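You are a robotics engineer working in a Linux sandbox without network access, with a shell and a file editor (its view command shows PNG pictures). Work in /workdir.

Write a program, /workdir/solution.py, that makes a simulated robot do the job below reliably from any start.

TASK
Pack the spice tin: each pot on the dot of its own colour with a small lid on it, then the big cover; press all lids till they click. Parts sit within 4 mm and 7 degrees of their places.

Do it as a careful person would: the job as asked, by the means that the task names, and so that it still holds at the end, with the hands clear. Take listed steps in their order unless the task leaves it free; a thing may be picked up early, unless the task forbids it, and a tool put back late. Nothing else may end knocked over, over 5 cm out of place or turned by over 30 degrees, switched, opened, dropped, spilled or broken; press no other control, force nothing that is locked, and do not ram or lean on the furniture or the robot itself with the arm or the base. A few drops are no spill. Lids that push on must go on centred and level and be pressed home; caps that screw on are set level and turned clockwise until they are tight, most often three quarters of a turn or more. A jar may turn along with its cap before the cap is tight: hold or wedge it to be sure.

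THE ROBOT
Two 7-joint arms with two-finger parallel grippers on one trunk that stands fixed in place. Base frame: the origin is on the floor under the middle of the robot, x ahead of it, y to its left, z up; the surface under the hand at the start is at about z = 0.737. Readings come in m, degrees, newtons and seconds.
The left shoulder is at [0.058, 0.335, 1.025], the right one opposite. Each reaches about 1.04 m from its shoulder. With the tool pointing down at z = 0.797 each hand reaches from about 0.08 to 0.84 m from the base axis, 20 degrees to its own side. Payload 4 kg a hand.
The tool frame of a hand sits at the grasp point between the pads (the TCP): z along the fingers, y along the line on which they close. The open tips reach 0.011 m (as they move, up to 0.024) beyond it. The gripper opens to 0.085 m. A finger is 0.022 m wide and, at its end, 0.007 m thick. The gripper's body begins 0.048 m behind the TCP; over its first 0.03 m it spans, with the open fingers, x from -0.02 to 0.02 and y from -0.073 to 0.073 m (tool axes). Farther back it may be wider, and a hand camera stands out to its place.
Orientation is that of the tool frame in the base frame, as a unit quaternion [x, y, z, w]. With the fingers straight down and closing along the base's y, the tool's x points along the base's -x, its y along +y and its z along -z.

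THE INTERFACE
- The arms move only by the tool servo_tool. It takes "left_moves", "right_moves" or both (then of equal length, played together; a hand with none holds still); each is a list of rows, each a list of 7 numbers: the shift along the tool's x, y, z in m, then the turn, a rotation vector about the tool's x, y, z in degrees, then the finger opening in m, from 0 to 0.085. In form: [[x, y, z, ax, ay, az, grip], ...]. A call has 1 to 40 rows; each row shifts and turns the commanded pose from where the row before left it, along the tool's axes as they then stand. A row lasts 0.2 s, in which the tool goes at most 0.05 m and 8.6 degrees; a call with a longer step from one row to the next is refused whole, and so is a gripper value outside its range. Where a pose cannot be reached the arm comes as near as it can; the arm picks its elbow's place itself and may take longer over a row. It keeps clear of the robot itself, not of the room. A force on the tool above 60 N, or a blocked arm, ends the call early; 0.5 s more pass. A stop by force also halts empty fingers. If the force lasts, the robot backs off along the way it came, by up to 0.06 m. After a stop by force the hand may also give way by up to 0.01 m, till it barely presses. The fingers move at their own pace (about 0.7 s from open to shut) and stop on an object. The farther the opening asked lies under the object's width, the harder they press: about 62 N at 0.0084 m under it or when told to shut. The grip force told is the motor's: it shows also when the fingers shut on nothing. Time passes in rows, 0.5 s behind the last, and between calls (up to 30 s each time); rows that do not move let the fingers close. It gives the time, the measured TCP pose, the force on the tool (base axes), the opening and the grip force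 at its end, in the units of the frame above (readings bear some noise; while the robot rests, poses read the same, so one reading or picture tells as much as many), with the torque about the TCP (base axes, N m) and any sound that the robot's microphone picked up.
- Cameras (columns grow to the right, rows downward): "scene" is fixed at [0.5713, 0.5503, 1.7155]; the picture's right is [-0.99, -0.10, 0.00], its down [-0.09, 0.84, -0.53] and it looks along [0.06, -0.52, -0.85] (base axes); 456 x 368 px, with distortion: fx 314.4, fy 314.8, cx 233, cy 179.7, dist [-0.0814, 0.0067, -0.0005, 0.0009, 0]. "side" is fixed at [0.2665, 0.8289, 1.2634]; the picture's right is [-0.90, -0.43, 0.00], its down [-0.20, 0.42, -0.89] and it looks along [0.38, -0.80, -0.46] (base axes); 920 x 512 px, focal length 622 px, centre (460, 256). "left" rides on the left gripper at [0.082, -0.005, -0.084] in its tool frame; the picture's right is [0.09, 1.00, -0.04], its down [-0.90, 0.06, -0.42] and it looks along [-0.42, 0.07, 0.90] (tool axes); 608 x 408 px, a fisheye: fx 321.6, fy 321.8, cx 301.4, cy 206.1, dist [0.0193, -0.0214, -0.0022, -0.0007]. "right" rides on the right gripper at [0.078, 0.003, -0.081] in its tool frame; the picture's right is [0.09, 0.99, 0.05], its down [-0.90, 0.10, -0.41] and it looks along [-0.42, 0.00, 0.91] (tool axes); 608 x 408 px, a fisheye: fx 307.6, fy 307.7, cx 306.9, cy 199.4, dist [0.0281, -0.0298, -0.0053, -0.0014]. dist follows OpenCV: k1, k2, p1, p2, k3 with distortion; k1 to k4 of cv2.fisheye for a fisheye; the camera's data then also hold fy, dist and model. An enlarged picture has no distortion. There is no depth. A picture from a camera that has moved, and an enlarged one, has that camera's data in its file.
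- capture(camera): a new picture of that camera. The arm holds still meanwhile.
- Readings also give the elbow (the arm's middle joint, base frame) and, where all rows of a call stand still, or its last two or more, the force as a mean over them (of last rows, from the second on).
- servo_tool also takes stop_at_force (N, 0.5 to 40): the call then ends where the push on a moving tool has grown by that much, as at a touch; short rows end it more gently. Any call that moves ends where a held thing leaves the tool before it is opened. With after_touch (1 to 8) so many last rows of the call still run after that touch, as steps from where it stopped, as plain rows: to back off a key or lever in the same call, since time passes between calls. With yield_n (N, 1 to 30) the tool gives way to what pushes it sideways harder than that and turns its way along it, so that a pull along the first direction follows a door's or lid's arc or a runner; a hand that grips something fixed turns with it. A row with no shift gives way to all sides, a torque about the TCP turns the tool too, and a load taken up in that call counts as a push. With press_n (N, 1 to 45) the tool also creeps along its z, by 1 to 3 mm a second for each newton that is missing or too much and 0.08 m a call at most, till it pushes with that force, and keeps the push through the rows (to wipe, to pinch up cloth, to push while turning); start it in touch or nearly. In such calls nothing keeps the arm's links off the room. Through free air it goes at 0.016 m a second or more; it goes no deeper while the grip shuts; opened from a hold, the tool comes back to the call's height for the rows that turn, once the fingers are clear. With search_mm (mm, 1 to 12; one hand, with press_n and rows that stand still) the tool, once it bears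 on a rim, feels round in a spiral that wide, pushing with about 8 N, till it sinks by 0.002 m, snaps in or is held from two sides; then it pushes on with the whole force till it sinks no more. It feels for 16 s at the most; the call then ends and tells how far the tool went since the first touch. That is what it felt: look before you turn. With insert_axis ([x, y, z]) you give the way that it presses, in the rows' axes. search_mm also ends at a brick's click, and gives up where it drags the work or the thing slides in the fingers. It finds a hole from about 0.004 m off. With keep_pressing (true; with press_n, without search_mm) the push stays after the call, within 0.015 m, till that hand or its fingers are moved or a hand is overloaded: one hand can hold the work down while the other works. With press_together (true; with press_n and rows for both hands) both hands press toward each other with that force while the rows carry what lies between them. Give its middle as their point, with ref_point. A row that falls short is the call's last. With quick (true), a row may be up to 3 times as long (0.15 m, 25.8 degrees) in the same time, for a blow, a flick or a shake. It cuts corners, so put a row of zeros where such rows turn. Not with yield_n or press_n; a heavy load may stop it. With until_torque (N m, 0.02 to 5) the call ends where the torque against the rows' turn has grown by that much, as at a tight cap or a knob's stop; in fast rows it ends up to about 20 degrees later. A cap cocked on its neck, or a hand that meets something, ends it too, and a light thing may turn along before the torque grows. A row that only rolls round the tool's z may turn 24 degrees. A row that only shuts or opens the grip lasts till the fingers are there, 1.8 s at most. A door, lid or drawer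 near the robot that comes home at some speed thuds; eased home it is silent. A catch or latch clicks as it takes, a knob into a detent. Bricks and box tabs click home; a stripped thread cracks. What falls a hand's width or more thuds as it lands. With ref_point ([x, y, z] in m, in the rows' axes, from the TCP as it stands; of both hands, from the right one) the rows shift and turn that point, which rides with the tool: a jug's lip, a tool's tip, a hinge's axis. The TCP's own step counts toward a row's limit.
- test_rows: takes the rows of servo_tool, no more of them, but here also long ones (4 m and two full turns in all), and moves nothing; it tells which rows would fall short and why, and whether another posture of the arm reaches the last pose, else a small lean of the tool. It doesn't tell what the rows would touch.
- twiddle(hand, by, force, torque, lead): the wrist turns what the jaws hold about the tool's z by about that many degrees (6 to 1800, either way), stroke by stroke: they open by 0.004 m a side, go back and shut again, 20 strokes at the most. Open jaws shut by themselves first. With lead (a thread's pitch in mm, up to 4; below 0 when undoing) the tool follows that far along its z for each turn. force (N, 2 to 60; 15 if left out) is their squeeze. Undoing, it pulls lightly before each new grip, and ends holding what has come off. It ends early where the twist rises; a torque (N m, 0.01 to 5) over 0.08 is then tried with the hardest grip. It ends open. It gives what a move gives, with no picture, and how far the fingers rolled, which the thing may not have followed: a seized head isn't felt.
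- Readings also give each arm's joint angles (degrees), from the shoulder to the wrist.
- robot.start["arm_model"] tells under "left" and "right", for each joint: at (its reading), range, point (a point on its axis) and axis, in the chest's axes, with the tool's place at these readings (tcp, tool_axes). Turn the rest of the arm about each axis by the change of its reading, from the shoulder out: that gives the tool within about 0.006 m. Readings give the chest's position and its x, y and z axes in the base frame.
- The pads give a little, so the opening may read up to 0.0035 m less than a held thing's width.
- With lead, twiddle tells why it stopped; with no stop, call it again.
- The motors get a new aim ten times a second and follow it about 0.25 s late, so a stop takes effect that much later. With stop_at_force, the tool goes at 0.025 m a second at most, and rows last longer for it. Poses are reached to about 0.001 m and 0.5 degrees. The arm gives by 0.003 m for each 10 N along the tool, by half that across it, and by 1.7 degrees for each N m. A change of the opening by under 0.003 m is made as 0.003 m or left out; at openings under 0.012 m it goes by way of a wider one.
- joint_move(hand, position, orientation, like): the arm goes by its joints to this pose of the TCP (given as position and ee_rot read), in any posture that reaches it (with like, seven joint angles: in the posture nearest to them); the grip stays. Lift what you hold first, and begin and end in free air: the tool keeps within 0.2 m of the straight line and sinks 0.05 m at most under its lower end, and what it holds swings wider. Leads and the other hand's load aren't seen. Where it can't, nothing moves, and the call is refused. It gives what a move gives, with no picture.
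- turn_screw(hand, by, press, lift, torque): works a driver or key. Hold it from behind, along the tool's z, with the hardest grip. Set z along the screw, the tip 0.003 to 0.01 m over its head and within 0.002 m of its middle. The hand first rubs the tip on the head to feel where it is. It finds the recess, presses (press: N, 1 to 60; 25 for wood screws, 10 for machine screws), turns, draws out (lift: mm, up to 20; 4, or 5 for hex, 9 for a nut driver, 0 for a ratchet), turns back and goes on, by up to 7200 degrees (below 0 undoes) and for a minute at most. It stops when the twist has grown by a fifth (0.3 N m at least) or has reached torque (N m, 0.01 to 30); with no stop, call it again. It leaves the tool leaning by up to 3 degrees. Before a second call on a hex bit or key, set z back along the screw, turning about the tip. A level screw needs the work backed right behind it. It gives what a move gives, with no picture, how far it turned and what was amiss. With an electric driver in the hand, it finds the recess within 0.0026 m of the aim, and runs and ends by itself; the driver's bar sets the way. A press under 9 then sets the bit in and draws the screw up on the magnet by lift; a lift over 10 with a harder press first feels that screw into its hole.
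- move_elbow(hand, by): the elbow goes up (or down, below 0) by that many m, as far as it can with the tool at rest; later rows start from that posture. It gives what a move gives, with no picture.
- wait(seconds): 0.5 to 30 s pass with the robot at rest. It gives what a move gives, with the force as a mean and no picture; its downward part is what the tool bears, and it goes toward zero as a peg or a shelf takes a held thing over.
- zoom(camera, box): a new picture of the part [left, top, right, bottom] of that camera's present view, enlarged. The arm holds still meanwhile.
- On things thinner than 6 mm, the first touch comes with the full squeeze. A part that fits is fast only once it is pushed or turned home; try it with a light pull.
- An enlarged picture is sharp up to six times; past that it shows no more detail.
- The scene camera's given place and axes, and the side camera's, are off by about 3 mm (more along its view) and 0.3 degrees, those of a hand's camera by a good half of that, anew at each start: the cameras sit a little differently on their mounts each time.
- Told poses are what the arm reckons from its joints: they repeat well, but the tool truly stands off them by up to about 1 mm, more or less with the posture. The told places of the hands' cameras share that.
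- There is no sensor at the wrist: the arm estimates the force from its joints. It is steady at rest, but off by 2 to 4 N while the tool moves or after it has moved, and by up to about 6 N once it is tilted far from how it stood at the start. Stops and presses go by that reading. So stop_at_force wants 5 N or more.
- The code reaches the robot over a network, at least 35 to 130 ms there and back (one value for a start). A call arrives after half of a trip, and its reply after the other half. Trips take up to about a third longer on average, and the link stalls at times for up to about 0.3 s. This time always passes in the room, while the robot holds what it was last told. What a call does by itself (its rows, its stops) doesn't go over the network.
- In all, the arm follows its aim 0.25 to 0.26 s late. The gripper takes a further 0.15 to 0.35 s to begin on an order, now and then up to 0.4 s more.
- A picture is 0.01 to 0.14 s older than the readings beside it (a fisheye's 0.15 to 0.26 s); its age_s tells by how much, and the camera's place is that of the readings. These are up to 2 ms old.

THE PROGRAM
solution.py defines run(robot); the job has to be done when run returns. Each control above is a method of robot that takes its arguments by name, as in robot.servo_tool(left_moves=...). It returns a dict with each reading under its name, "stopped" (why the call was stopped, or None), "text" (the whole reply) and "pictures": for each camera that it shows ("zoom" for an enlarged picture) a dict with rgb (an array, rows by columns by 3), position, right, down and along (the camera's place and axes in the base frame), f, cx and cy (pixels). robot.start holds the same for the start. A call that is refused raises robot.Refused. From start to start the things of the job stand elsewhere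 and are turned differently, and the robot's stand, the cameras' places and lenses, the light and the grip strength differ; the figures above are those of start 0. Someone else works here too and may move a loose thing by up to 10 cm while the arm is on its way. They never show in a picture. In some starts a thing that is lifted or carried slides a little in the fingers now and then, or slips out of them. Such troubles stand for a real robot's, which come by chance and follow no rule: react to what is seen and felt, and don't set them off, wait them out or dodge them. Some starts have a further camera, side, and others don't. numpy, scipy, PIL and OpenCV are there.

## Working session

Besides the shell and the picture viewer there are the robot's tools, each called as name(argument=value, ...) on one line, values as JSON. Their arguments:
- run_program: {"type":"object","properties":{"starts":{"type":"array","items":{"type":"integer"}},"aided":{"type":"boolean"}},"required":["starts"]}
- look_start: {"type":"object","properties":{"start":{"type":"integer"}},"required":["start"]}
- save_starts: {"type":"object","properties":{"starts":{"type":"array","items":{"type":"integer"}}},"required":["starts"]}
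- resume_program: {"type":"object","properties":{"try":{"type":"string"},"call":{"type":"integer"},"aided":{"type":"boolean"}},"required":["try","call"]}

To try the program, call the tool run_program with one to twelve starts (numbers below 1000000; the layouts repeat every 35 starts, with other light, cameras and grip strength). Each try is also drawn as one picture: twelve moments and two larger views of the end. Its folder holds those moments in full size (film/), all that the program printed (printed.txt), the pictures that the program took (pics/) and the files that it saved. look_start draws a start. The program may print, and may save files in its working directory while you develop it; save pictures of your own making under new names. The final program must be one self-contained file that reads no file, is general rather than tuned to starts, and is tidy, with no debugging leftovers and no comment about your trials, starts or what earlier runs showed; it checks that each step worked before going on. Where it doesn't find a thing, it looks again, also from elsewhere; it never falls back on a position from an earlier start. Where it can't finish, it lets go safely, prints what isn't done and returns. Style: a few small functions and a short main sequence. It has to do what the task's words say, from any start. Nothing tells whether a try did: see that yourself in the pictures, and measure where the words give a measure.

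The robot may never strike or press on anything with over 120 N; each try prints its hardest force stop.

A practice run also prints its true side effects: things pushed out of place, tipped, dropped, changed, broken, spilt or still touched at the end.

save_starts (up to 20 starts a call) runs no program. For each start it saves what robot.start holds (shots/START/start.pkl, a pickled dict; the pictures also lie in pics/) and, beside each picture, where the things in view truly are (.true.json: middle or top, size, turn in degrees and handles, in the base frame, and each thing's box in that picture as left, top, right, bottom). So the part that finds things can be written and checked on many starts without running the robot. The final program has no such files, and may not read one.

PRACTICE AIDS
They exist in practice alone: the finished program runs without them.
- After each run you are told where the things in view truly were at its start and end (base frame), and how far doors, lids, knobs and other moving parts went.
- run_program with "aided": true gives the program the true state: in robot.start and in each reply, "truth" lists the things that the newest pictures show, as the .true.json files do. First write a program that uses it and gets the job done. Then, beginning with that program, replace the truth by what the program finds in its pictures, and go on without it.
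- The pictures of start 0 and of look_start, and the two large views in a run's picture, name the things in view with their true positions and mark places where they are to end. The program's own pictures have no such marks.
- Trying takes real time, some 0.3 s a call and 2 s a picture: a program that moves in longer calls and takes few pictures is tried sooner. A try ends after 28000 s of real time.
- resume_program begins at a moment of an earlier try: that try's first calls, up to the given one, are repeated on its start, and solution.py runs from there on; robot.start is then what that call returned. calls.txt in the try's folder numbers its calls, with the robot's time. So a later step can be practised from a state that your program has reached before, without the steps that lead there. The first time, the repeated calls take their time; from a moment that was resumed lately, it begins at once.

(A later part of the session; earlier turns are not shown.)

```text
                                                                                                                                                                                                                                                                                                                                                                                                                                                                                                                                                                                                                                                                                                                                                                                                                                                                                                                                                                                                                                                                                                                                                                                                                                                                                                                                                                                                                                                                         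                                                                                                                                                                                                                                                                                                                                                                                                                                                                                                                                                                                                       .

start 65: the program ran to its end; ended at 331 s after 274 calls; force stops 0; side effects: none; picture: runs/007_start65/film.png
truly, at the start (base frame, m): spice tin middle [0.65, 0.003, 0.771], turned -67.0 degrees; turmeric pot middle [0.746, 0.29, 0.761], turned 100.0 degrees; chilli pot middle [0.53, 0.311, 0.761], turned -8.0 degrees; coriander pot middle [0.537, 0.199, 0.761], turned -114.0 degrees; mustard pot middle [0.706, 0.198, 0.761], turned 54.0 degrees; salt pot middle [0.625, 0.192, 0.761], turned 102.0 degrees; cumin pot middle [0.624, 0.269, 0.761], turned 101.0 degrees; lentil pot middle [0.626, 0.377, 0.761], turned -46.0 degrees; pot lid middle [0.346, 0.325, 0.748], turned 77.0 degrees; pot lid middle [0.722, 0.385, 0.752], turned 143.0 degrees; pot lid middle [0.566, -0.207, 0.752], turned -38.0 degrees; pot lid middle [0.557, -0.277, 0.752], turned 164.0 degrees; pot lid middle [0.404, -0.253, 0.748], turned -36.0 degrees; pot lid middle [0.649, -0.196, 0.752], turned 168.0 degrees; pot lid middle [0.736, -0.194, 0.752], turned -139.0 degrees; tin cover middle [0.71, -0.347, 0.76], turned 38.0 degrees
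truly, at the end (base frame, m): spice tin middle [0.654, -0.002, 0.771], turned -67.0 degrees; turmeric pot middle [0.654, -0.001, 0.762], turned 74.0 degrees; chilli pot middle [0.718, -0.01, 0.762], turned -33.0 degrees; coriander pot middle [0.691, 0.05, 0.762], turned -123.0 degrees; mustard pot middle [0.629, 0.057, 0.762], turned 41.0 degrees; salt pot middle [0.59, 0.006, 0.762], turned 84.0 degrees; cumin pot middle [0.615, -0.052, 0.762], turned 73.0 degrees; lentil pot middle [0.678, -0.06, 0.762], turned -82.0 degrees; pot lid middle [0.654, -0.001, 0.787], turned 140.0 degrees; pot lid middle [0.718, -0.01, 0.787], turned 117.0 degrees; pot lid middle [0.629, 0.057, 0.787], turned -17.0 degrees; pot lid middle [0.59, 0.006, 0.787], turned -150.0 degrees; pot lid middle [0.691, 0.05, 0.787], turned 11.0 degrees; pot lid middle [0.615, -0.052, 0.787], turned 176.0 degrees; pot lid middle [0.678, -0.06, 0.787], turned -97.0 degrees; tin cover middle [0.654, -0.002, 0.814], turned 68.0 degrees
tilt=5 err=[-2.2 -1.  -8. ] 0.7 F=[0.9, -0.1, 7.8] w=0.0259 J=[30 57  2 54 -2 64  2] []
r grip t=326.3 tip=[ 0.6532 -0.0016  0.8128] tilt=5 err=[ 0.   0.  -0.1] 0.0 F=[-1.4, -1.3, -0.8] w=0.0504 J=[30 57  2 54 -2 64  2] []
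r  t=327.5 tip=[ 0.6531 -0.0026  0.8863] tilt=5 err=[ -2.   -1.2 -10.7] 1.4 F=[-0.8, -1.6, -1.5] w=0.0504 J=[29 55  2 43 -2 78  1] []
r park t=330.6 tip=[ 0.3618 -0.382   0.9706] tilt=0 err=[ 1.6 -2.   0.6] 0.5 F=[0.6, -0.8, -0.7] w=0.0504 J=[  5   3  16 114  -1  63   3] []
                                                                                                                                                                                                                                                                                                                                                                                                                                                                                                                                                                                                                                                                                                                                                                                                                                                                                                                                                                                                                                                                                                                                                                                                                                                                                                                                                                                                                                                                                                                                                                                                                                                                                                                                                                                                                                                                                                                                                                                                                                                                                .

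start 68: the program ran to its end; ended at 345 s after 251 calls; force stops 0; side effects: none; picture: runs/007_start68/film.png
truly, at the start (base frame, m): spice tin middle [0.674, 0.104, 0.765], turned -74.0 degrees; turmeric pot middle [0.742, 0.289, 0.756], turned 162.0 degrees; chilli pot middle [0.649, 0.289, 0.756], turned 98.0 degrees; coriander pot middle [0.601, 0.413, 0.756], turned -84.0 degrees; mustard pot middle [0.769, 0.353, 0.756], turned 133.0 degrees; salt pot middle [0.691, 0.489, 0.756], turned 145.0 degrees; cumin pot middle [0.7, 0.388, 0.756], turned 121.0 degrees; lentil pot middle [0.545, 0.355, 0.756], turned 119.0 degrees; pot lid middle [0.451, 0.387, 0.743], turned 33.0 degrees; pot lid middle [0.761, 0.466, 0.747], turned -96.0 degrees; pot lid middle [0.599, -0.055, 0.747], turned -104.0 degrees; pot lid middle [0.602, -0.148, 0.747], turned -45.0 degrees; pot lid middle [0.442, -0.183, 0.743], turned -132.0 degrees; pot lid middle [0.679, -0.076, 0.747], turned 76.0 degrees; pot lid middle [0.779, -0.067, 0.747], turned 169.0 degrees; tin cover middle [0.735, -0.209, 0.755], turned 63.0 degrees
truly, at the end (base frame, m): spice tin middle [0.675, 0.1, 0.765], turned -73.0 degrees; turmeric pot middle [0.674, 0.1, 0.756], turned 146.0 degrees; chilli pot middle [0.734, 0.086, 0.756], turned 82.0 degrees; coriander pot middle [0.717, 0.144, 0.756], turned -107.0 degrees; mustard pot middle [0.657, 0.158, 0.756], turned 117.0 degrees; salt pot middle [0.615, 0.115, 0.756], turned 110.0 degrees; cumin pot middle [0.631, 0.055, 0.756], turned 91.0 degrees; lentil pot middle [0.692, 0.041, 0.756], turned 93.0 degrees; pot lid middle [0.674, 0.1, 0.781], turned 5.0 degrees; pot lid middle [0.657, 0.158, 0.781], turned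 -121.0 degrees; pot lid middle [0.717, 0.144, 0.781], turned -84.0 degrees; pot lid middle [0.615, 0.115, 0.781], turned -24.0 degrees; pot lid middle [0.734, 0.085, 0.781], turned -98.0 degrees; pot lid middle [0.631, 0.055, 0.781], turned 84.0 degrees; pot lid middle [0.692, 0.041, 0.781], turned -150.0 degrees; tin cover middle [0.675, 0.1, 0.806], turned 88.0 degrees
8057] tilt=10 err=[ -3.1  -2.4 -11.9] 0.8 F=[5.2, 1.3, 14.5] w=0.0248 J=[32 66 -9 36  9 68 -2] []
r grip t=339.7 tip=[0.6743 0.0999 0.8057] tilt=10 err=[ 0.  -0.1  0. ] 0.0 F=[2.2, 0.3, 0.4] w=0.0504 J=[32 66 -9 36  8 68 -2] []
r  t=341.1 tip=[0.674  0.0995 0.8757] tilt=10 err=[ -3.2  -1.8 -16.2] 1.8 F=[1.3, 1.2, 1.4] w=0.0504 J=[34 68 -8 17  8 86 -1] []
r park t=345.3 tip=[ 0.3602 -0.3803  0.9689] tilt=0 err=[ 0.1 -0.3 -1.1] 0.4 F=[0.6, -0.4, -0.3] w=0.0504 J=[ -5   3   6 114   0  63   2] []
                                                                                                                                                                                                                                                                                                                                                                                                                                                                                                                                                                                                                                                                                                                                                                                                                                                                                                                                                                                                                                                                                                                                                                                                                                                                                                                                                                                                                                                                                                                                                                                       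                                                                                                                                                                                                                                                                                                                                                                                                                                                                                         .
```

```bash
cd /workdir && ls && ls runs && cat aided1.py
```

```text
aided1.py
cam.py
lib0.py
logs.py
mont.py
pics
pr.sh
runs
shots
solution.py
start0
sum.py
v
003_start0
004_start0
005_start0
006_start15
006_start20
006_start9
007_start36
007_start38
007_start41
007_start43
007_start47
007_start49
007_start53
007_start61
007_start65
007_start68
import numpy as np, cv2, pickle
from scipy.spatial.transform import Rotation as Rot
TIP=0.0236
UP=np.array([0,0,1.])
LOG=[]
class Arm:
    def __init__(s,robot,name):
        s.robot,s.name=robot,name
        s.side=1 if name=='left' else -1
        s.shoulder=np.array([0.06,0.335*s.side])
        s.opening=0.085;s.tilt=0;s.reply=robot.start;s.aim,s.turn=s.pose()
    def pose(s):
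        return np.array(s.reply[s.name+'_position']),Rot.from_quat(s.reply[s.name+'_ee_rot'])
    def need(s,P):
        d=np.linalg.norm(np.array(P[:2])-s.shoulder)
        return max(0,np.degrees(np.arcsin(min(1,(d-0.70)/0.333))) if d>0.7 else 0)
    def frame(s,P):
        v=np.array(P[:2])-s.shoulder;d=np.linalg.norm(v);a=0.333*np.sin(np.radians(s.tilt))+1e-6
        dl=np.degrees(np.arccos(np.clip((d*d+a*a-0.29**2)/(2*d*a),0,1))) if s.tilt>3 else 0
        return Rot.from_euler('ZYX',[np.degrees(np.arctan2(v[1],v[0]))-s.side*dl,-s.tilt,180],degrees=True)
    def nib(s):
        t=np.radians(s.tilt);R=Rot.from_euler('ZYX',[0,-s.tilt,180],degrees=True)
        return np.array([0,0,TIP])-R.inv().apply([0.008*np.sin(t),0,0.009*np.sin(t)])
    def tip(s):
        p,R=s.pose();return p+R.apply(s.nib())
    def send(s,rows,tag='',**k):
        s.reply=r=s.robot.servo_tool(**{s.name+'_moves':rows},**k)
        p,R=s.pose();e=p-s.aim;er=(s.turn.inv()*R).as_rotvec()
        n=s.name
        print(f"{n[0]} {tag} t={r['t']:.1f} tip={np.round(s.tip(),4)} tilt={s.tilt:.0f} err={np.round(e*1000,1)} {np.degrees(np.linalg.norm(er)):.1f} F={r[n+'_force']} w={r[n+'_grip_width']} J={np.round(r[n+'_joint angles']).astype(int)}",[l[:90] for l in r['text'].split('\n') if not l.startswith(("left_","right_","chest","t:","left joints allow","right joints allow"))])
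        w=1 if r['stopped'] or np.linalg.norm(e)>0.004 else 0.3
        s.aim=s.aim+w*e;s.turn=s.turn*Rot.from_rotvec(w*er)
        return r
    def move(s,*pts,step=0.04,tag='',**k):
        rows=[]
        for P in pts:
            R=s.frame(P);p=np.array(P)-R.apply(s.nib());dr=(s.turn.inv()*R).as_rotvec()
            n=int(max(np.linalg.norm(p-s.aim)/step,np.degrees(np.linalg.norm(dr))/8))+1
            rows+=[[*(s.turn*Rot.from_rotvec(dr*i/n)).inv().apply((p-s.aim)/n),*np.degrees(dr)/n,s.opening] for i in range(n)]
            s.aim,s.turn=p,R
        return s.send(np.array(rows).tolist(),tag,**k)
    def press(s,f,lean):
        h=s.turn.apply([1,0,0])*[1,1,0];h/=np.linalg.norm(h)
        ax=s.turn.inv().apply(-UP*np.cos(np.radians(lean))-h*np.sin(np.radians(lean)))
        F0=np.array(s.reply[s.name+'_force']);p0=s.tip()
        r=s.send([[0,0,0,0,0,0,s.opening]]*4,f'press{f}',press_n=f,insert_axis=ax.tolist())
        F=np.array(r[s.name+'_force'])
        print(f"  PRESS f={f} lean={lean} tilt={s.tilt:.0f} d={np.linalg.norm(p0[:2]-s.shoulder):.2f} Fz={F[2]} Fr={F@h:.1f} Ft={F@np.cross(UP,h):.1f} dr={(s.tip()-p0)@h*1000:.1f} dz={(s.tip()-p0)[2]*1000:.1f}",'snap' in r['text'])
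        return r
    def grip(s,o):
        s.opening=o;return s.send([[0,0,0,0,0,0,o]],'grip')
    def width(s): return s.reply[s.name+'_grip_width']
    def ready(s):
        s.tilt=5;P=[0.45,0.36*s.side,0.98];R=s.frame(P)
        s.reply=s.robot.joint_move(hand=s.name,position=list(P-R.apply(s.nib())),orientation=list(R.as_quat()),like=[0,30,0,80,0,60,0])
        s.aim,s.turn=s.pose()
    def park(s):
        s.tilt=0;s.move([0.36,0.38*s.side,0.97],tag='park')
    def look(s,tag):
        r=s.robot.capture(camera=s.name)
        pic=dict(r['pictures'][s.name]);pic['rgb']=cv2.imencode('.png',pic['rgb'])[1]
        LOG.append(dict(tag=tag,arm=s.name,pic=pic,truth=r['truth'],tip=s.tip(),tilt=s.tilt,pose=(s.pose()[0],s.pose()[1].as_quat()),width=s.width()))
        return r['truth']
    def back(s,P,d):
        h=s.frame(P).apply([1,0,0])*[1,1,0]
        return np.array(P)-d*h/np.linalg.norm(h)
def near(T,name,P):
    T=[t for t in T if t['name']==name]
    return min(T,key=lambda t:np.linalg.norm(np.array(t['centre'][:len(P)])-P)) if T else None
def at(P,z): return np.array([P[0],P[1],z])
def inhand(a,T,name):
    t=near(T,name,a.tip())
    if t is None: print('  INHAND none');return np.zeros(3)
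    e=at(t['centre'],t['foot_top_z'][1])-a.tip()
    h=a.frame(a.tip()).apply([1,0,0]);Y=Rot.from_euler('z',np.arctan2(h[1],h[0]))
    e=Y.inv().apply(e)
    print('  INHAND',np.round(e*1000,1),'tilt',t['tilt'],'w',a.width(),t['centre'])
    return e
class Lost(Exception):pass
def check(a,name):
    if a.width()<0.008:
        T=a.look('lost');print('  LOST',name,a.tip(),[(t['name'],t['centre'],t['tilt']) for t in T if np.linalg.norm(np.array(t['centre'][:2])-a.tip()[:2])<0.12])
        a.robot.wait(seconds=2)
        T=a.look('lost');print('  LOST2',name,a.tip(),[(t['name'],t['centre'],t['tilt']) for t in T if np.linalg.norm(np.array(t['centre'][:2])-a.tip()[:2])<0.12 or t['tilt']>3])
        raise Lost()
def pick(a,name,P,tilt,Z,s):
    a.tilt=tilt;a.opening=0.036 if name=='pot lid' else 0.05
    a.move(a.back(at(P,Z+0.10),0.04),tag='over')
    t=near(a.look('pre '+name),name,P[:2])
    if np.linalg.norm(np.array(t['centre'][:2])-P[:2])>0.004: print('  MOVED',name,P,t)
    for i in range(3):
        P=np.array(t['centre']);top=t['foot_top_z'][1]
        a.move(at(P,Z+0.10),at(P,top+0.012),tag='close')
        t=near(a.look('close '+name),name,P[:2])
        if np.linalg.norm(np.array(t['centre'][:2])-P[:2])<0.003: break
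        print('  MOVED late',name,P,t);a.move(at(P,Z+0.10))
    a.move(at(P,top-(0.0135 if name=='pot lid' else 0.022)*s+0.002),tag='down')
    a.grip(0)
    inhand(a,a.look('gripped '+name),name)
    a.move(at(P,Z+0.085),tag='lift');check(a,name)
def run(robot):
    try: main(robot)
    finally: pickle.dump(LOG,open('log.pkl','wb'));print(' '*2000+'.')
def main(robot):
    T0=robot.start['truth']
    tin=near(T0,'spice tin',[0,0]);Z=tin['foot_top_z'][0];s=tin['size'][0]/0.198
    pots=[t for t in T0 if t['name'].endswith(' pot')]
    arms=[Arm(robot,'left'),Arm(robot,'right')]
    for a in arms:a.ready()
    def survey(full):
        lids=[]
        for a in arms:
            a.opening=0.085
            for x,y,t in ((0.45,0.36,5),(0.68,0.38,25),(0.68,0.12,25),(0.45,0.12,5)):
                a.tilt=t;a.move([x,y*a.side,0.96],tag='survey')
                for t in a.look('survey'):
                    if t['name']=='pot lid' and t['centre'][2]<Z+0.03 and t['centre'] not in lids: lids.append(t['centre'])
            if full:
                for d,z,t in ((0.03,0.13,22),(0.09,0.12,8)):
                    a.tilt=t;a.move(a.back(at(tin['centre'],Z+z),d),tag='tin');a.look('tin')
            a.park()
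        return lids
    lids=survey(True)
    A,B=arms if np.mean([p['centre'][1] for p in pots])>tin['centre'][1] else arms[::-1]
    def seat(k,tin):
        an=np.radians(tin['yaw']+60*k)
        return at(tin['centre'],Z)+(k>0)*0.0642*s*np.array([np.cos(an),np.sin(an),0])
    for k,pot in enumerate(pots):
      try:
        print('=====',k,pot['name'])
        lids.sort(key=lambda l:np.linalg.norm(np.array(l[:2])-A.shoulder));lid=lids.pop(0)
        if (A.need(lid)>18 or lid[1]*A.side<-0.25) and B.need(lid)<=A.need(lid):
            A.park()
            pick(B,'pot lid',lid,max(5,B.need(lid)),Z,s)
            lid=np.array([0.42,tin['centre'][1]*0.5,Z])
            B.move(at(lid,Z+0.085),at(lid,Z+0.022),tag='carry');check(B,'pot lid')
            inhand(B,B.look('held lid'),'pot lid')
            B.move(at(lid,Z),stop_at_force=6,tag='set');B.grip(0.036);B.move(at(lid,Z+0.1));B.park()
        P=np.array(pot['centre'])
        pick(A,'pot lid',lid,max(5,A.need(lid),A.need(P),A.need(seat(k,tin))),Z,s)
        A.move(A.back(at(P,Z+0.085),0.065),tag='carry');check(A,'pot lid')
        T=A.look('pre pot');e=inhand(A,T,'pot lid');t=near(T,pot['name'],P)
        if np.linalg.norm(t['centre']-P)>0.004: print('  MOVED',pot,t)
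        for i in range(3):
            P=np.array(t['centre']);top=t['foot_top_z'][1];Q=A.back(P,e[0])
            A.move(at(Q,Z+0.085),at(Q,top+0.02),tag='close');check(A,'pot lid')
            T=A.look('close pot');e=inhand(A,T,'pot lid');t=near(T,pot['name'],P)
            if np.linalg.norm(t['centre']-P)<0.003: break
            print('  MOVED late',pot,t);A.move(at(Q,Z+0.10))
        for f in (5,12,20,30,45):
            r=A.move(at(Q,top-0.015),stop_at_force=f,tag=f'press{f}') if f==5 else A.press(f,(10,20,28)[k%3])
            print('  DEPTH',round((A.tip()[2]+e[2]-top)*1000,1))
            if 'snap' in r['text']: print('  SNAP',f);break
        else: print('  NOSNAP')
        A.move(at(A.tip(),Z+0.10),tag='lift pot');check(A,'pot');A.move(at(Q,Z+0.135),tag='lift pot');check(A,'pot')
        T=A.look('held pot');e=inhand(A,T,'pot lid');t=near(T,pot['name'],P);print('  POT',t['centre'],t['tilt'])
        A.move(A.back(at(tin['centre'],Z+0.135),0.10),tag='carry pot');check(A,'pot')
        T=A.look('pre seat');e=inhand(A,T,'pot lid');t=near(T,'spice tin',P)
        if np.linalg.norm(np.array(t['centre'])-tin['centre'])>0.004: print('  MOVED',tin,t)
        tin=t;Q=A.back(seat(k,tin),e[0])
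        A.move(at(Q,Z+0.135),tag='over seat');check(A,'pot')
        inhand(A,A.look('over seat'),'pot lid')
        A.move(at(Q,Z+0.03),stop_at_force=8,tag='seat');A.grip(0.028)
        A.move(at(Q,Z+0.11),A.back(at(tin['centre'],Z+0.12),0.07))
        T=A.look('seated');t=near(T,pot['name'],P);tin=near(T,'spice tin',P)
        print('  SEATED',np.round((t['centre']-seat(k,tin))*1000,1),t['tilt'],tin['centre'])
      except Lost:
        for a in arms: a.opening=0.05;a.move(at(a.tip(),max(a.tip()[2],Z+0.135)));a.park()
    A.park()
    cv=near(T0,'tin cover',[0,0])['centre']
    pick(B,'tin cover',cv,max(5,B.need(cv),B.need(tin['centre'])),Z,s)
    B.move(at(B.tip(),Z+0.12),B.back(at(tin['centre'],Z+0.12),0.16),tag='carry');check(B,'cover')
    T=B.look('pre tin');e=inhand(B,T,'tin cover');tin=near(T,'spice tin',[0,0]);Q=B.back(tin['centre'],e[0])
    B.move(at(Q,Z+0.12),at(Q,Z+0.10));T=B.look('over tin');inhand(B,T,'tin cover')
    for f in (5,12,20,30,45):
        r=B.move(at(Q,Z+0.04),stop_at_force=f,tag=f'press{f}') if f==5 else B.press(f,20)
        print('  DEPTH',round((B.tip()[2]+e[2]-tin['foot_top_z'][1])*1000,1))
        if 'snap' in r['text']: print('  COVERSNAP',f);break
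    B.move(B.tip()+UP*0.0004*f,tag='ease');B.grip(0.05);B.move(at(Q,Z+0.16));B.look('done');B.park()
```

```bash
cd /workdir && cat cam.py logs.py mont.py pr.sh
```

```text
import numpy as np, cv2, json
def load(p):
    d=json.load(open(p+'.json'));d['rgb']=cv2.imread(p+'.png')[:,:,::-1].copy();return d
def project(pic,P):
    q=(np.asarray(P,float)-np.array(pic['position']))@np.array([pic['right'],pic['down'],pic['along']]).T
    x,y,z=q[...,0],q[...,1],q[...,2]
    if pic.get('model')=='fisheye':
        r=np.hypot(x,y)+1e-12;t=np.arctan2(r,z);k=pic['dist']
        g=t*(1+t**2*(k[0]+t**2*(k[1]+t**2*(k[2]+t**2*k[3]))))/r
        g=np.where(t>1.25,1e4,g)
    else:
        g=1/np.maximum(z,1e-6)
        if pic.get('model')=='radial':
            r2=(x*x+y*y)*g*g;k=pic['dist'];g=g*(1+k[0]*r2+k[1]*r2*r2)
    return np.stack([pic['cx']+pic['f']*x*g,pic['cy']+pic.get('fy',pic['f'])*y*g],-1)
def rect(pic,c,z,half,res,off=-0.5):
    n=int(round(2*half/res));a=(np.arange(n)-(n-1)/2)*res
    X,Y=np.meshgrid(c[0]-a,c[1]-a,indexing='ij')
    uv=(project(pic,np.stack([X,Y,np.full_like(X,z)],-1))+off).astype(np.float32)
    return cv2.remap(pic['rgb'],uv[...,0],uv[...,1],cv2.INTER_CUBIC)
def circ(c,r,n=72):
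    a=np.arange(n)*2*np.pi/n
    return np.array(c)+r*np.stack([np.cos(a),np.sin(a),0*a],-1)
def draw(im,pic,c,r,col=(0,255,0),k=1):
    for u in project(pic,circ(c,r)): cv2.circle(im,(int(round(u[0]*k-.5)),int(round(u[1]*k-.5))),1,col,-1)
import pickle,cv2,numpy as np
def loadlog(d):
    L=pickle.load(open(d+'/log.pkl','rb'))
    for e in L: e['pic']['rgb']=cv2.imdecode(e['pic']['rgb'],1)
    return L
def tagged(e,i=''):
    im=e['pic']['rgb'][:,:,::-1].copy();cv2.putText(im,f"{i} {e['arm'][0]} {e['tag']}",(40,20),0,0.6,(0,255,255),2);return im
import sys,cv2,numpy as np
def mont(files,out,cols=3,scale=1):
    ims=[cv2.imread(f) if isinstance(f,str) else f for f in files]
    h=max(i.shape[0] for i in ims);w=max(i.shape[1] for i in ims)
    rows=(len(ims)+cols-1)//cols
    M=np.zeros((rows*h,cols*w,3),np.uint8)
    for k,i in enumerate(ims):
        M[k//cols*h:k//cols*h+i.shape[0],k%cols*w:k%cols*w+i.shape[1]]=i
    if scale!=1: M=cv2.resize(M,None,fx=scale,fy=scale,interpolation=cv2.INTER_AREA if scale<1 else cv2.INTER_CUBIC)
    cv2.imwrite(out,M)
if __name__=='__main__':
    mont(sys.argv[4:],sys.argv[1],int(sys.argv[2]),float(sys.argv[3]))
sed -E "s/: the force on the tool changed[^\"]*//; s/'size': [^]]*\], //; s/T=\[[^]]*\]//; s/rerr=\[[^]]*\]//" $1/printed.txt | grep -vE "^(left|right)_(pos|ee|for|tor|grip|elb)|^chest"
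```

```bash
cd /workdir && for d in runs/007*; do echo $d $(grep -E "SNAP" $d/printed.txt | tr -d '\n'); grep -E "MOVED|LOST" $d/printed.txt | cut -c1-220; grep -E "blocked" $d/printed.txt | cut -c1-260; done
```

```text
runs/007_start36 SNAP 30 SNAP 30 SNAP 30 SNAP 30 SNAP 30 SNAP 45 SNAP 30 COVERSNAP 12
  MOVED late pot lid [ 0.421 -0.057  0.76 ] {'name': 'pot lid', 'centre': [0.474, -0.025, 0.76], 'size': [0.056, 0.056, 0.021], 'yaw': -177.0, 'tilt': 0, 'foot_top_z': [0.749, 0.77]}
l press45 t=322.4 tip=[0.746  0.0838 0.7978] tilt=6 err=[-3.8  1.2 -0.3] 2.4 F=[-0.7, -1.3, 1.8] w=0.0136 J=[17 63 -8 44  8 64 -3] ['heard: snap', 'stops so far: 1', 'stopped in row 4 (left hand): the arm was blocked; the commanded pose is now the measured ']
runs/007_start38 SNAP 20 SNAP 12 SNAP 30 SNAP 20 SNAP 20 SNAP 20 SNAP 20 COVERSNAP 45
  MOVED {'name': 'mustard pot', 'centre': [0.833, 0.236, 0.76], 'size': [0.054, 0.053, 0.038], 'yaw': -141.0, 'tilt': 0, 'foot_top_z': [0.741, 0.779]} {'name': 'mustard pot', 'centre': [0.827, 0.235, 0.76], 'size': [0.05
  MOVED pot lid [0.866, 0.319, 0.751] {'name': 'pot lid', 'centre': [0.861, 0.319, 0.751], 'size': [0.055, 0.055, 0.021], 'yaw': -127.0, 'tilt': 0, 'foot_top_z': [0.741, 0.762]}
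  MOVED {'name': 'salt pot', 'centre': [0.685, 0.186, 0.76], 'size': [0.054, 0.053, 0.038], 'yaw': 30.0, 'tilt': 0, 'foot_top_z': [0.741, 0.779]} {'name': 'salt pot', 'centre': [0.678, 0.187, 0.76], 'size': [0.054, 0.053
  MOVED late pot lid [ 0.589 -0.284  0.751] {'name': 'pot lid', 'centre': [0.577, -0.241, 0.751], 'size': [0.055, 0.055, 0.021], 'yaw': -40.0, 'tilt': 0, 'foot_top_z': [0.741, 0.762]}
  MOVED {'name': 'cumin pot', 'centre': [0.622, 0.33, 0.76], 'size': [0.054, 0.053, 0.038], 'yaw': 104.0, 'tilt': 0, 'foot_top_z': [0.741, 0.779]} {'name': 'cumin pot', 'centre': [0.617, 0.332, 0.76], 'size': [0.054, 0.0
  MOVED {'name': 'lentil pot', 'centre': [0.783, 0.163, 0.76], 'size': [0.054, 0.053, 0.038], 'yaw': 162.0, 'tilt': 0, 'foot_top_z': [0.741, 0.779]} {'name': 'lentil pot', 'centre': [0.775, 0.163, 0.76], 'size': [0.054, 
r press45 t=344.4 tip=[ 0.6765 -0.0009  0.8042] tilt=5 err=[-1.4 -1.1 -5.7] 1.2 F=[-0.7, -0.5, 1.3] w=0.024 J=[28 59 -1 50  1 64  0] ['heard: snap', 'stops so far: 1', 'stopped in row 4 (right hand): the arm was blocked; the commanded pose is now the measured'
runs/007_start41 SNAP 12 SNAP 12 SNAP 20 SNAP 12 SNAP 5 SNAP 20 SNAP 20 COVERSNAP 45
r press45 t=292.9 tip=[0.6127 0.0906 0.826 ] tilt=5 err=[-1.8 -1.5 -1.3] 2.1 F=[-0.8, -1.2, -0.8] w=0.0269 J=[ 34  57 -10  51   9  64  -4] ['heard: snap', 'stops so far: 1', 'stopped in row 4 (right hand): the arm was blocked; the commanded pose is now the mea
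runs/007_start43 SNAP 20 SNAP 20 SNAP 30 SNAP 30 SNAP 20 SNAP 30 SNAP 30 COVERSNAP 45
r press45 t=351.0 tip=[ 6.898e-01 -3.000e-04  8.255e-01] tilt=5 err=[-1.6 -0.7 -1.4] 2.3 F=[0.0, -1.2, 1.7] w=0.0269 J=[27 59 -2 47  1 66  0] ['heard: snap', 'stops so far: 1', 'stopped in row 4 (right hand): the arm was blocked; the commanded pose is now the 
runs/007_start47 SNAP 45 SNAP 30 SNAP 45 SNAP 30 SNAP 30 SNAP 45 SNAP 30 COVERSNAP 12
  MOVED late pot lid [0.387 0.203 0.751] {'name': 'pot lid', 'centre': [0.339, 0.238, 0.751], 'size': [0.057, 0.057, 0.022], 'yaw': -18.0, 'tilt': 0, 'foot_top_z': [0.74, 0.761]}
  MOVED late pot lid [0.339 0.238 0.751] {'name': 'pot lid', 'centre': [0.314, 0.255, 0.751], 'size': [0.057, 0.057, 0.022], 'yaw': -18.0, 'tilt': 0, 'foot_top_z': [0.74, 0.761]}
l press45 t=156.5 tip=[0.7183 0.3268 0.7884] tilt=12 err=[-3.5  0.2 -0.3] 1.7 F=[0.0, 1.1, 3.4] w=0.0137 J=[ 0 49  0 77  0 38  1] ['heard: snap', 'stops so far: 1', 'stopped in row 4 (left hand): the arm was blocked; the commanded pose is now the measured ']
l press45 t=321.3 tip=[0.6412 0.1483 0.7881] tilt=18 err=[-0.7  0.8 -0.9] 2.0 F=[-0.2, 0.0, 3.1] w=0.0137 J=[13 43 -6 96 10 21 -8] ['heard: snap', 'stops so far: 2', 'stopped in row 4 (left hand): the arm was blocked; the commanded pose is now the measured ']
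runs/007_start49 SNAP 20 SNAP 20 SNAP 20 SNAP 20 SNAP 20 SNAP 20 SNAP 12 COVERSNAP 30
  MOVED late pot lid [0.441 0.14  0.745] {'name': 'pot lid', 'centre': [0.459, 0.209, 0.745], 'size': [0.056, 0.056, 0.021], 'yaw': 19.0, 'tilt': 0, 'foot_top_z': [0.734, 0.755]}
runs/007_start53 SNAP 20 SNAP 20 SNAP 20 SNAP 20 SNAP 20 SNAP 20 SNAP 20 COVERSNAP 45
  MOVED late pot lid [0.42  0.027 0.756] {'name': 'pot lid', 'centre': [0.402, -0.053, 0.756], 'size': [0.061, 0.061, 0.023], 'yaw': -168.0, 'tilt': 0, 'foot_top_z': [0.745, 0.768]}
  MOVED late pot lid [ 0.402 -0.053  0.756] {'name': 'pot lid', 'centre': [0.4, -0.061, 0.756], 'size': [0.061, 0.061, 0.023], 'yaw': -168.0, 'tilt': 0, 'foot_top_z': [0.745, 0.768]}
runs/007_start61 SNAP 45 SNAP 45 SNAP 45 SNAP 45 SNAP 45 SNAP 45 SNAP 45 COVERSNAP 45
  MOVED {'name': 'coriander pot', 'centre': [0.546, 0.136, 0.755], 'size': [0.053, 0.053, 0.038], 'yaw': 44.0, 'tilt': 0, 'foot_top_z': [0.736, 0.774]} {'name': 'coriander pot', 'centre': [0.531, 0.138, 0.755], 'size': [
  MOVED {'name': 'mustard pot', 'centre': [0.728, 0.27, 0.755], 'size': [0.053, 0.053, 0.038], 'yaw': 131.0, 'tilt': 0, 'foot_top_z': [0.736, 0.774]} {'name': 'mustard pot', 'centre': [0.697, 0.28, 0.755], 'size': [0.053
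  MOVED {'name': 'salt pot', 'centre': [0.649, 0.115, 0.755], 'size': [0.053, 0.053, 0.038], 'yaw': -104.0, 'tilt': 0, 'foot_top_z': [0.736, 0.774]} {'name': 'salt pot', 'centre': [0.612, 0.125, 0.755], 'size': [0.053, 0
  MOVED {'name': 'cumin pot', 'centre': [0.747, 0.07, 0.755], 'size': [0.053, 0.053, 0.038], 'yaw': -110.0, 'tilt': 0, 'foot_top_z': [0.736, 0.774]} {'name': 'cumin pot', 'centre': [0.699, 0.085, 0.755], 'size': [0.053, 
  MOVED {'name': 'lentil pot', 'centre': [0.767, 0.179, 0.755], 'size': [0.053, 0.053, 0.038], 'yaw': 127.0, 'tilt': 0, 'foot_top_z': [0.736, 0.774]} {'name': 'lentil pot', 'centre': [0.715, 0.195, 0.755], 'size': [0.053
l press45 t=330.8 tip=[0.6947 0.0857 0.778 ] tilt=9 err=[-3.4  0.9 -2.2] 2.4 F=[0.9, 1.0, 1.5] w=0.0127 J=[17 55 -9 66 10 47 -6] ['heard: snap', 'stops so far: 1', 'stopped in row 4 (left hand): the arm was blocked; the commanded pose is now the measured ']
r press45 t=429.9 tip=[ 0.6839 -0.1213  0.8027] tilt=5 err=[-0.3 -0.3 -1.3] 2.2 F=[-2.0, -0.8, 1.0] w=0.0236 J=[ 25  53  15  66 -15  55  10] ['heard: snap', 'stops so far: 2', 'stopped in row 4 (right hand): the arm was blocked; the commanded pose is now the m
runs/007_start65 SNAP 12 SNAP 12 SNAP 12 SNAP 12 SNAP 12 SNAP 12 SNAP 5 COVERSNAP 20
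  MOVED late pot lid [0.722 0.385 0.752] {'name': 'pot lid', 'centre': [0.716, 0.329, 0.752], 'size': [0.059, 0.059, 0.022], 'yaw': 142.0, 'tilt': 0, 'foot_top_z': [0.741, 0.763]}
  MOVED late pot lid [0.716 0.329 0.752] {'name': 'pot lid', 'centre': [0.714, 0.314, 0.752], 'size': [0.059, 0.059, 0.022], 'yaw': 142.0, 'tilt': 0, 'foot_top_z': [0.741, 0.763]}
runs/007_start68 SNAP 30 SNAP 30 SNAP 30 SNAP 30 SNAP 20 SNAP 20 SNAP 20 COVERSNAP 30
```

```bash
cd /workdir && cat > an.py <<'E'
import re,glob,numpy as np,collections
R=collections.defaultdict(list)
for f in glob.glob('runs/007*/printed.txt'):
    for l in open(f):
        m=re.match(r'\s+PRESS f=(\S+) lean=(\S+) tilt=(\S+) d=(\S+) Fz=(\S+) Fr=(\S+) Ft=(\S+) dr=(\S+) dz=(\S+) (\w+)',l)
        if m:
            v=[float(x) for x in m.groups()[:-1]]+[m.group(10)=='True']
            R[v[0],v[1]].append(v[2:])
np.set_printoptions(precision=1,suppress=True,linewidth=200)
print('tilt d Fz Fr Ft dr dz snap')
for k in sorted(R):
    a=np.array(R[k]);print(k,len(a),a.mean(0),a.std(0)[2:7],np.abs(a).max(0)[2:7])
E
python3 an.py
```

```text
tilt d Fz Fr Ft dr dz snap
(12.0, 10.0) 29 [ 8.2  0.6 11.4 -1.2 -0.3  0.5 -0.6  0.2] [0.8 0.9 1.  0.4 0.5] [13.1  3.7  2.7  1.   2.5]
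(12.0, 20.0) 29 [ 7.9  0.6 10.8  0.8 -0.2 -0.2 -0.5  0.2] [1.7 1.6 1.  0.4 0.4] [13.7  4.4  2.6  1.1  1.4]
(12.0, 28.0) 20 [ 9.3  0.6 11.1  1.5 -0.2 -0.8 -0.4  0.1] [1.2 1.  1.1 0.5 0.4] [13.8  3.2  2.7  2.1  1.3]
(20.0, 10.0) 24 [ 8.8  0.6 20.1 -2.7 -0.5  0.2 -0.6  0.5] [0.9 1.1 0.8 0.4 0.4] [21.5  5.   2.7  1.   1.3]
(20.0, 20.0) 23 [ 8.3  0.6 19.1  1.3 -0.1 -0.  -0.5  0.4] [1.9 2.2 1.1 0.2 0.4] [22.   5.9  2.8  0.6  1.2]
(20.0, 28.0) 18 [ 9.2  0.6 18.8  3.7  0.  -0.6 -0.5  0.4] [1.4 1.3 1.1 0.4 0.4] [21.2  5.7  2.5  1.7  1.2]
(30.0, 10.0) 13 [ 9.8  0.7 30.6 -5.4  0.   0.2 -0.6  0.7] [0.7 1.  0.9 0.7 0.3] [31.7  7.5  2.2  2.   1. ]
(30.0, 20.0) 14 [ 8.6  0.7 28.5  2.4 -0.2  0.  -0.5  0.5] [2.2 2.4 1.1 0.2 0.5] [31.7  6.5  2.6  0.4  1.4]
(30.0, 28.0) 10 [10.5  0.6 29.3  4.9 -0.2 -0.2 -0.6  0.5] [2.  1.7 1.2 0.3 0.4] [32.5  7.7  2.6  0.7  1.6]
(45.0, 10.0) 4 [11.8  0.6 45.  -6.3 -0.4  0.9 -1.2  1. ] [0.8 1.4 0.2 0.8 0.4] [45.9  8.7  0.6  1.8  1.8]
(45.0, 20.0) 7 [ 7.6  0.7 19.5 -0.3 -0.1 -0.2 -1.7  1. ] [21.7  1.8  0.7  0.7  1.5] [46.7  3.8  1.1  1.3  5.4]
(45.0, 28.0) 5 [12.4  0.6 10.9  1.2  0.3 -1.  -0.9  1. ] [16.9  2.3  1.   1.   1. ] [44.7  5.8  1.5  2.1  2.4]
```

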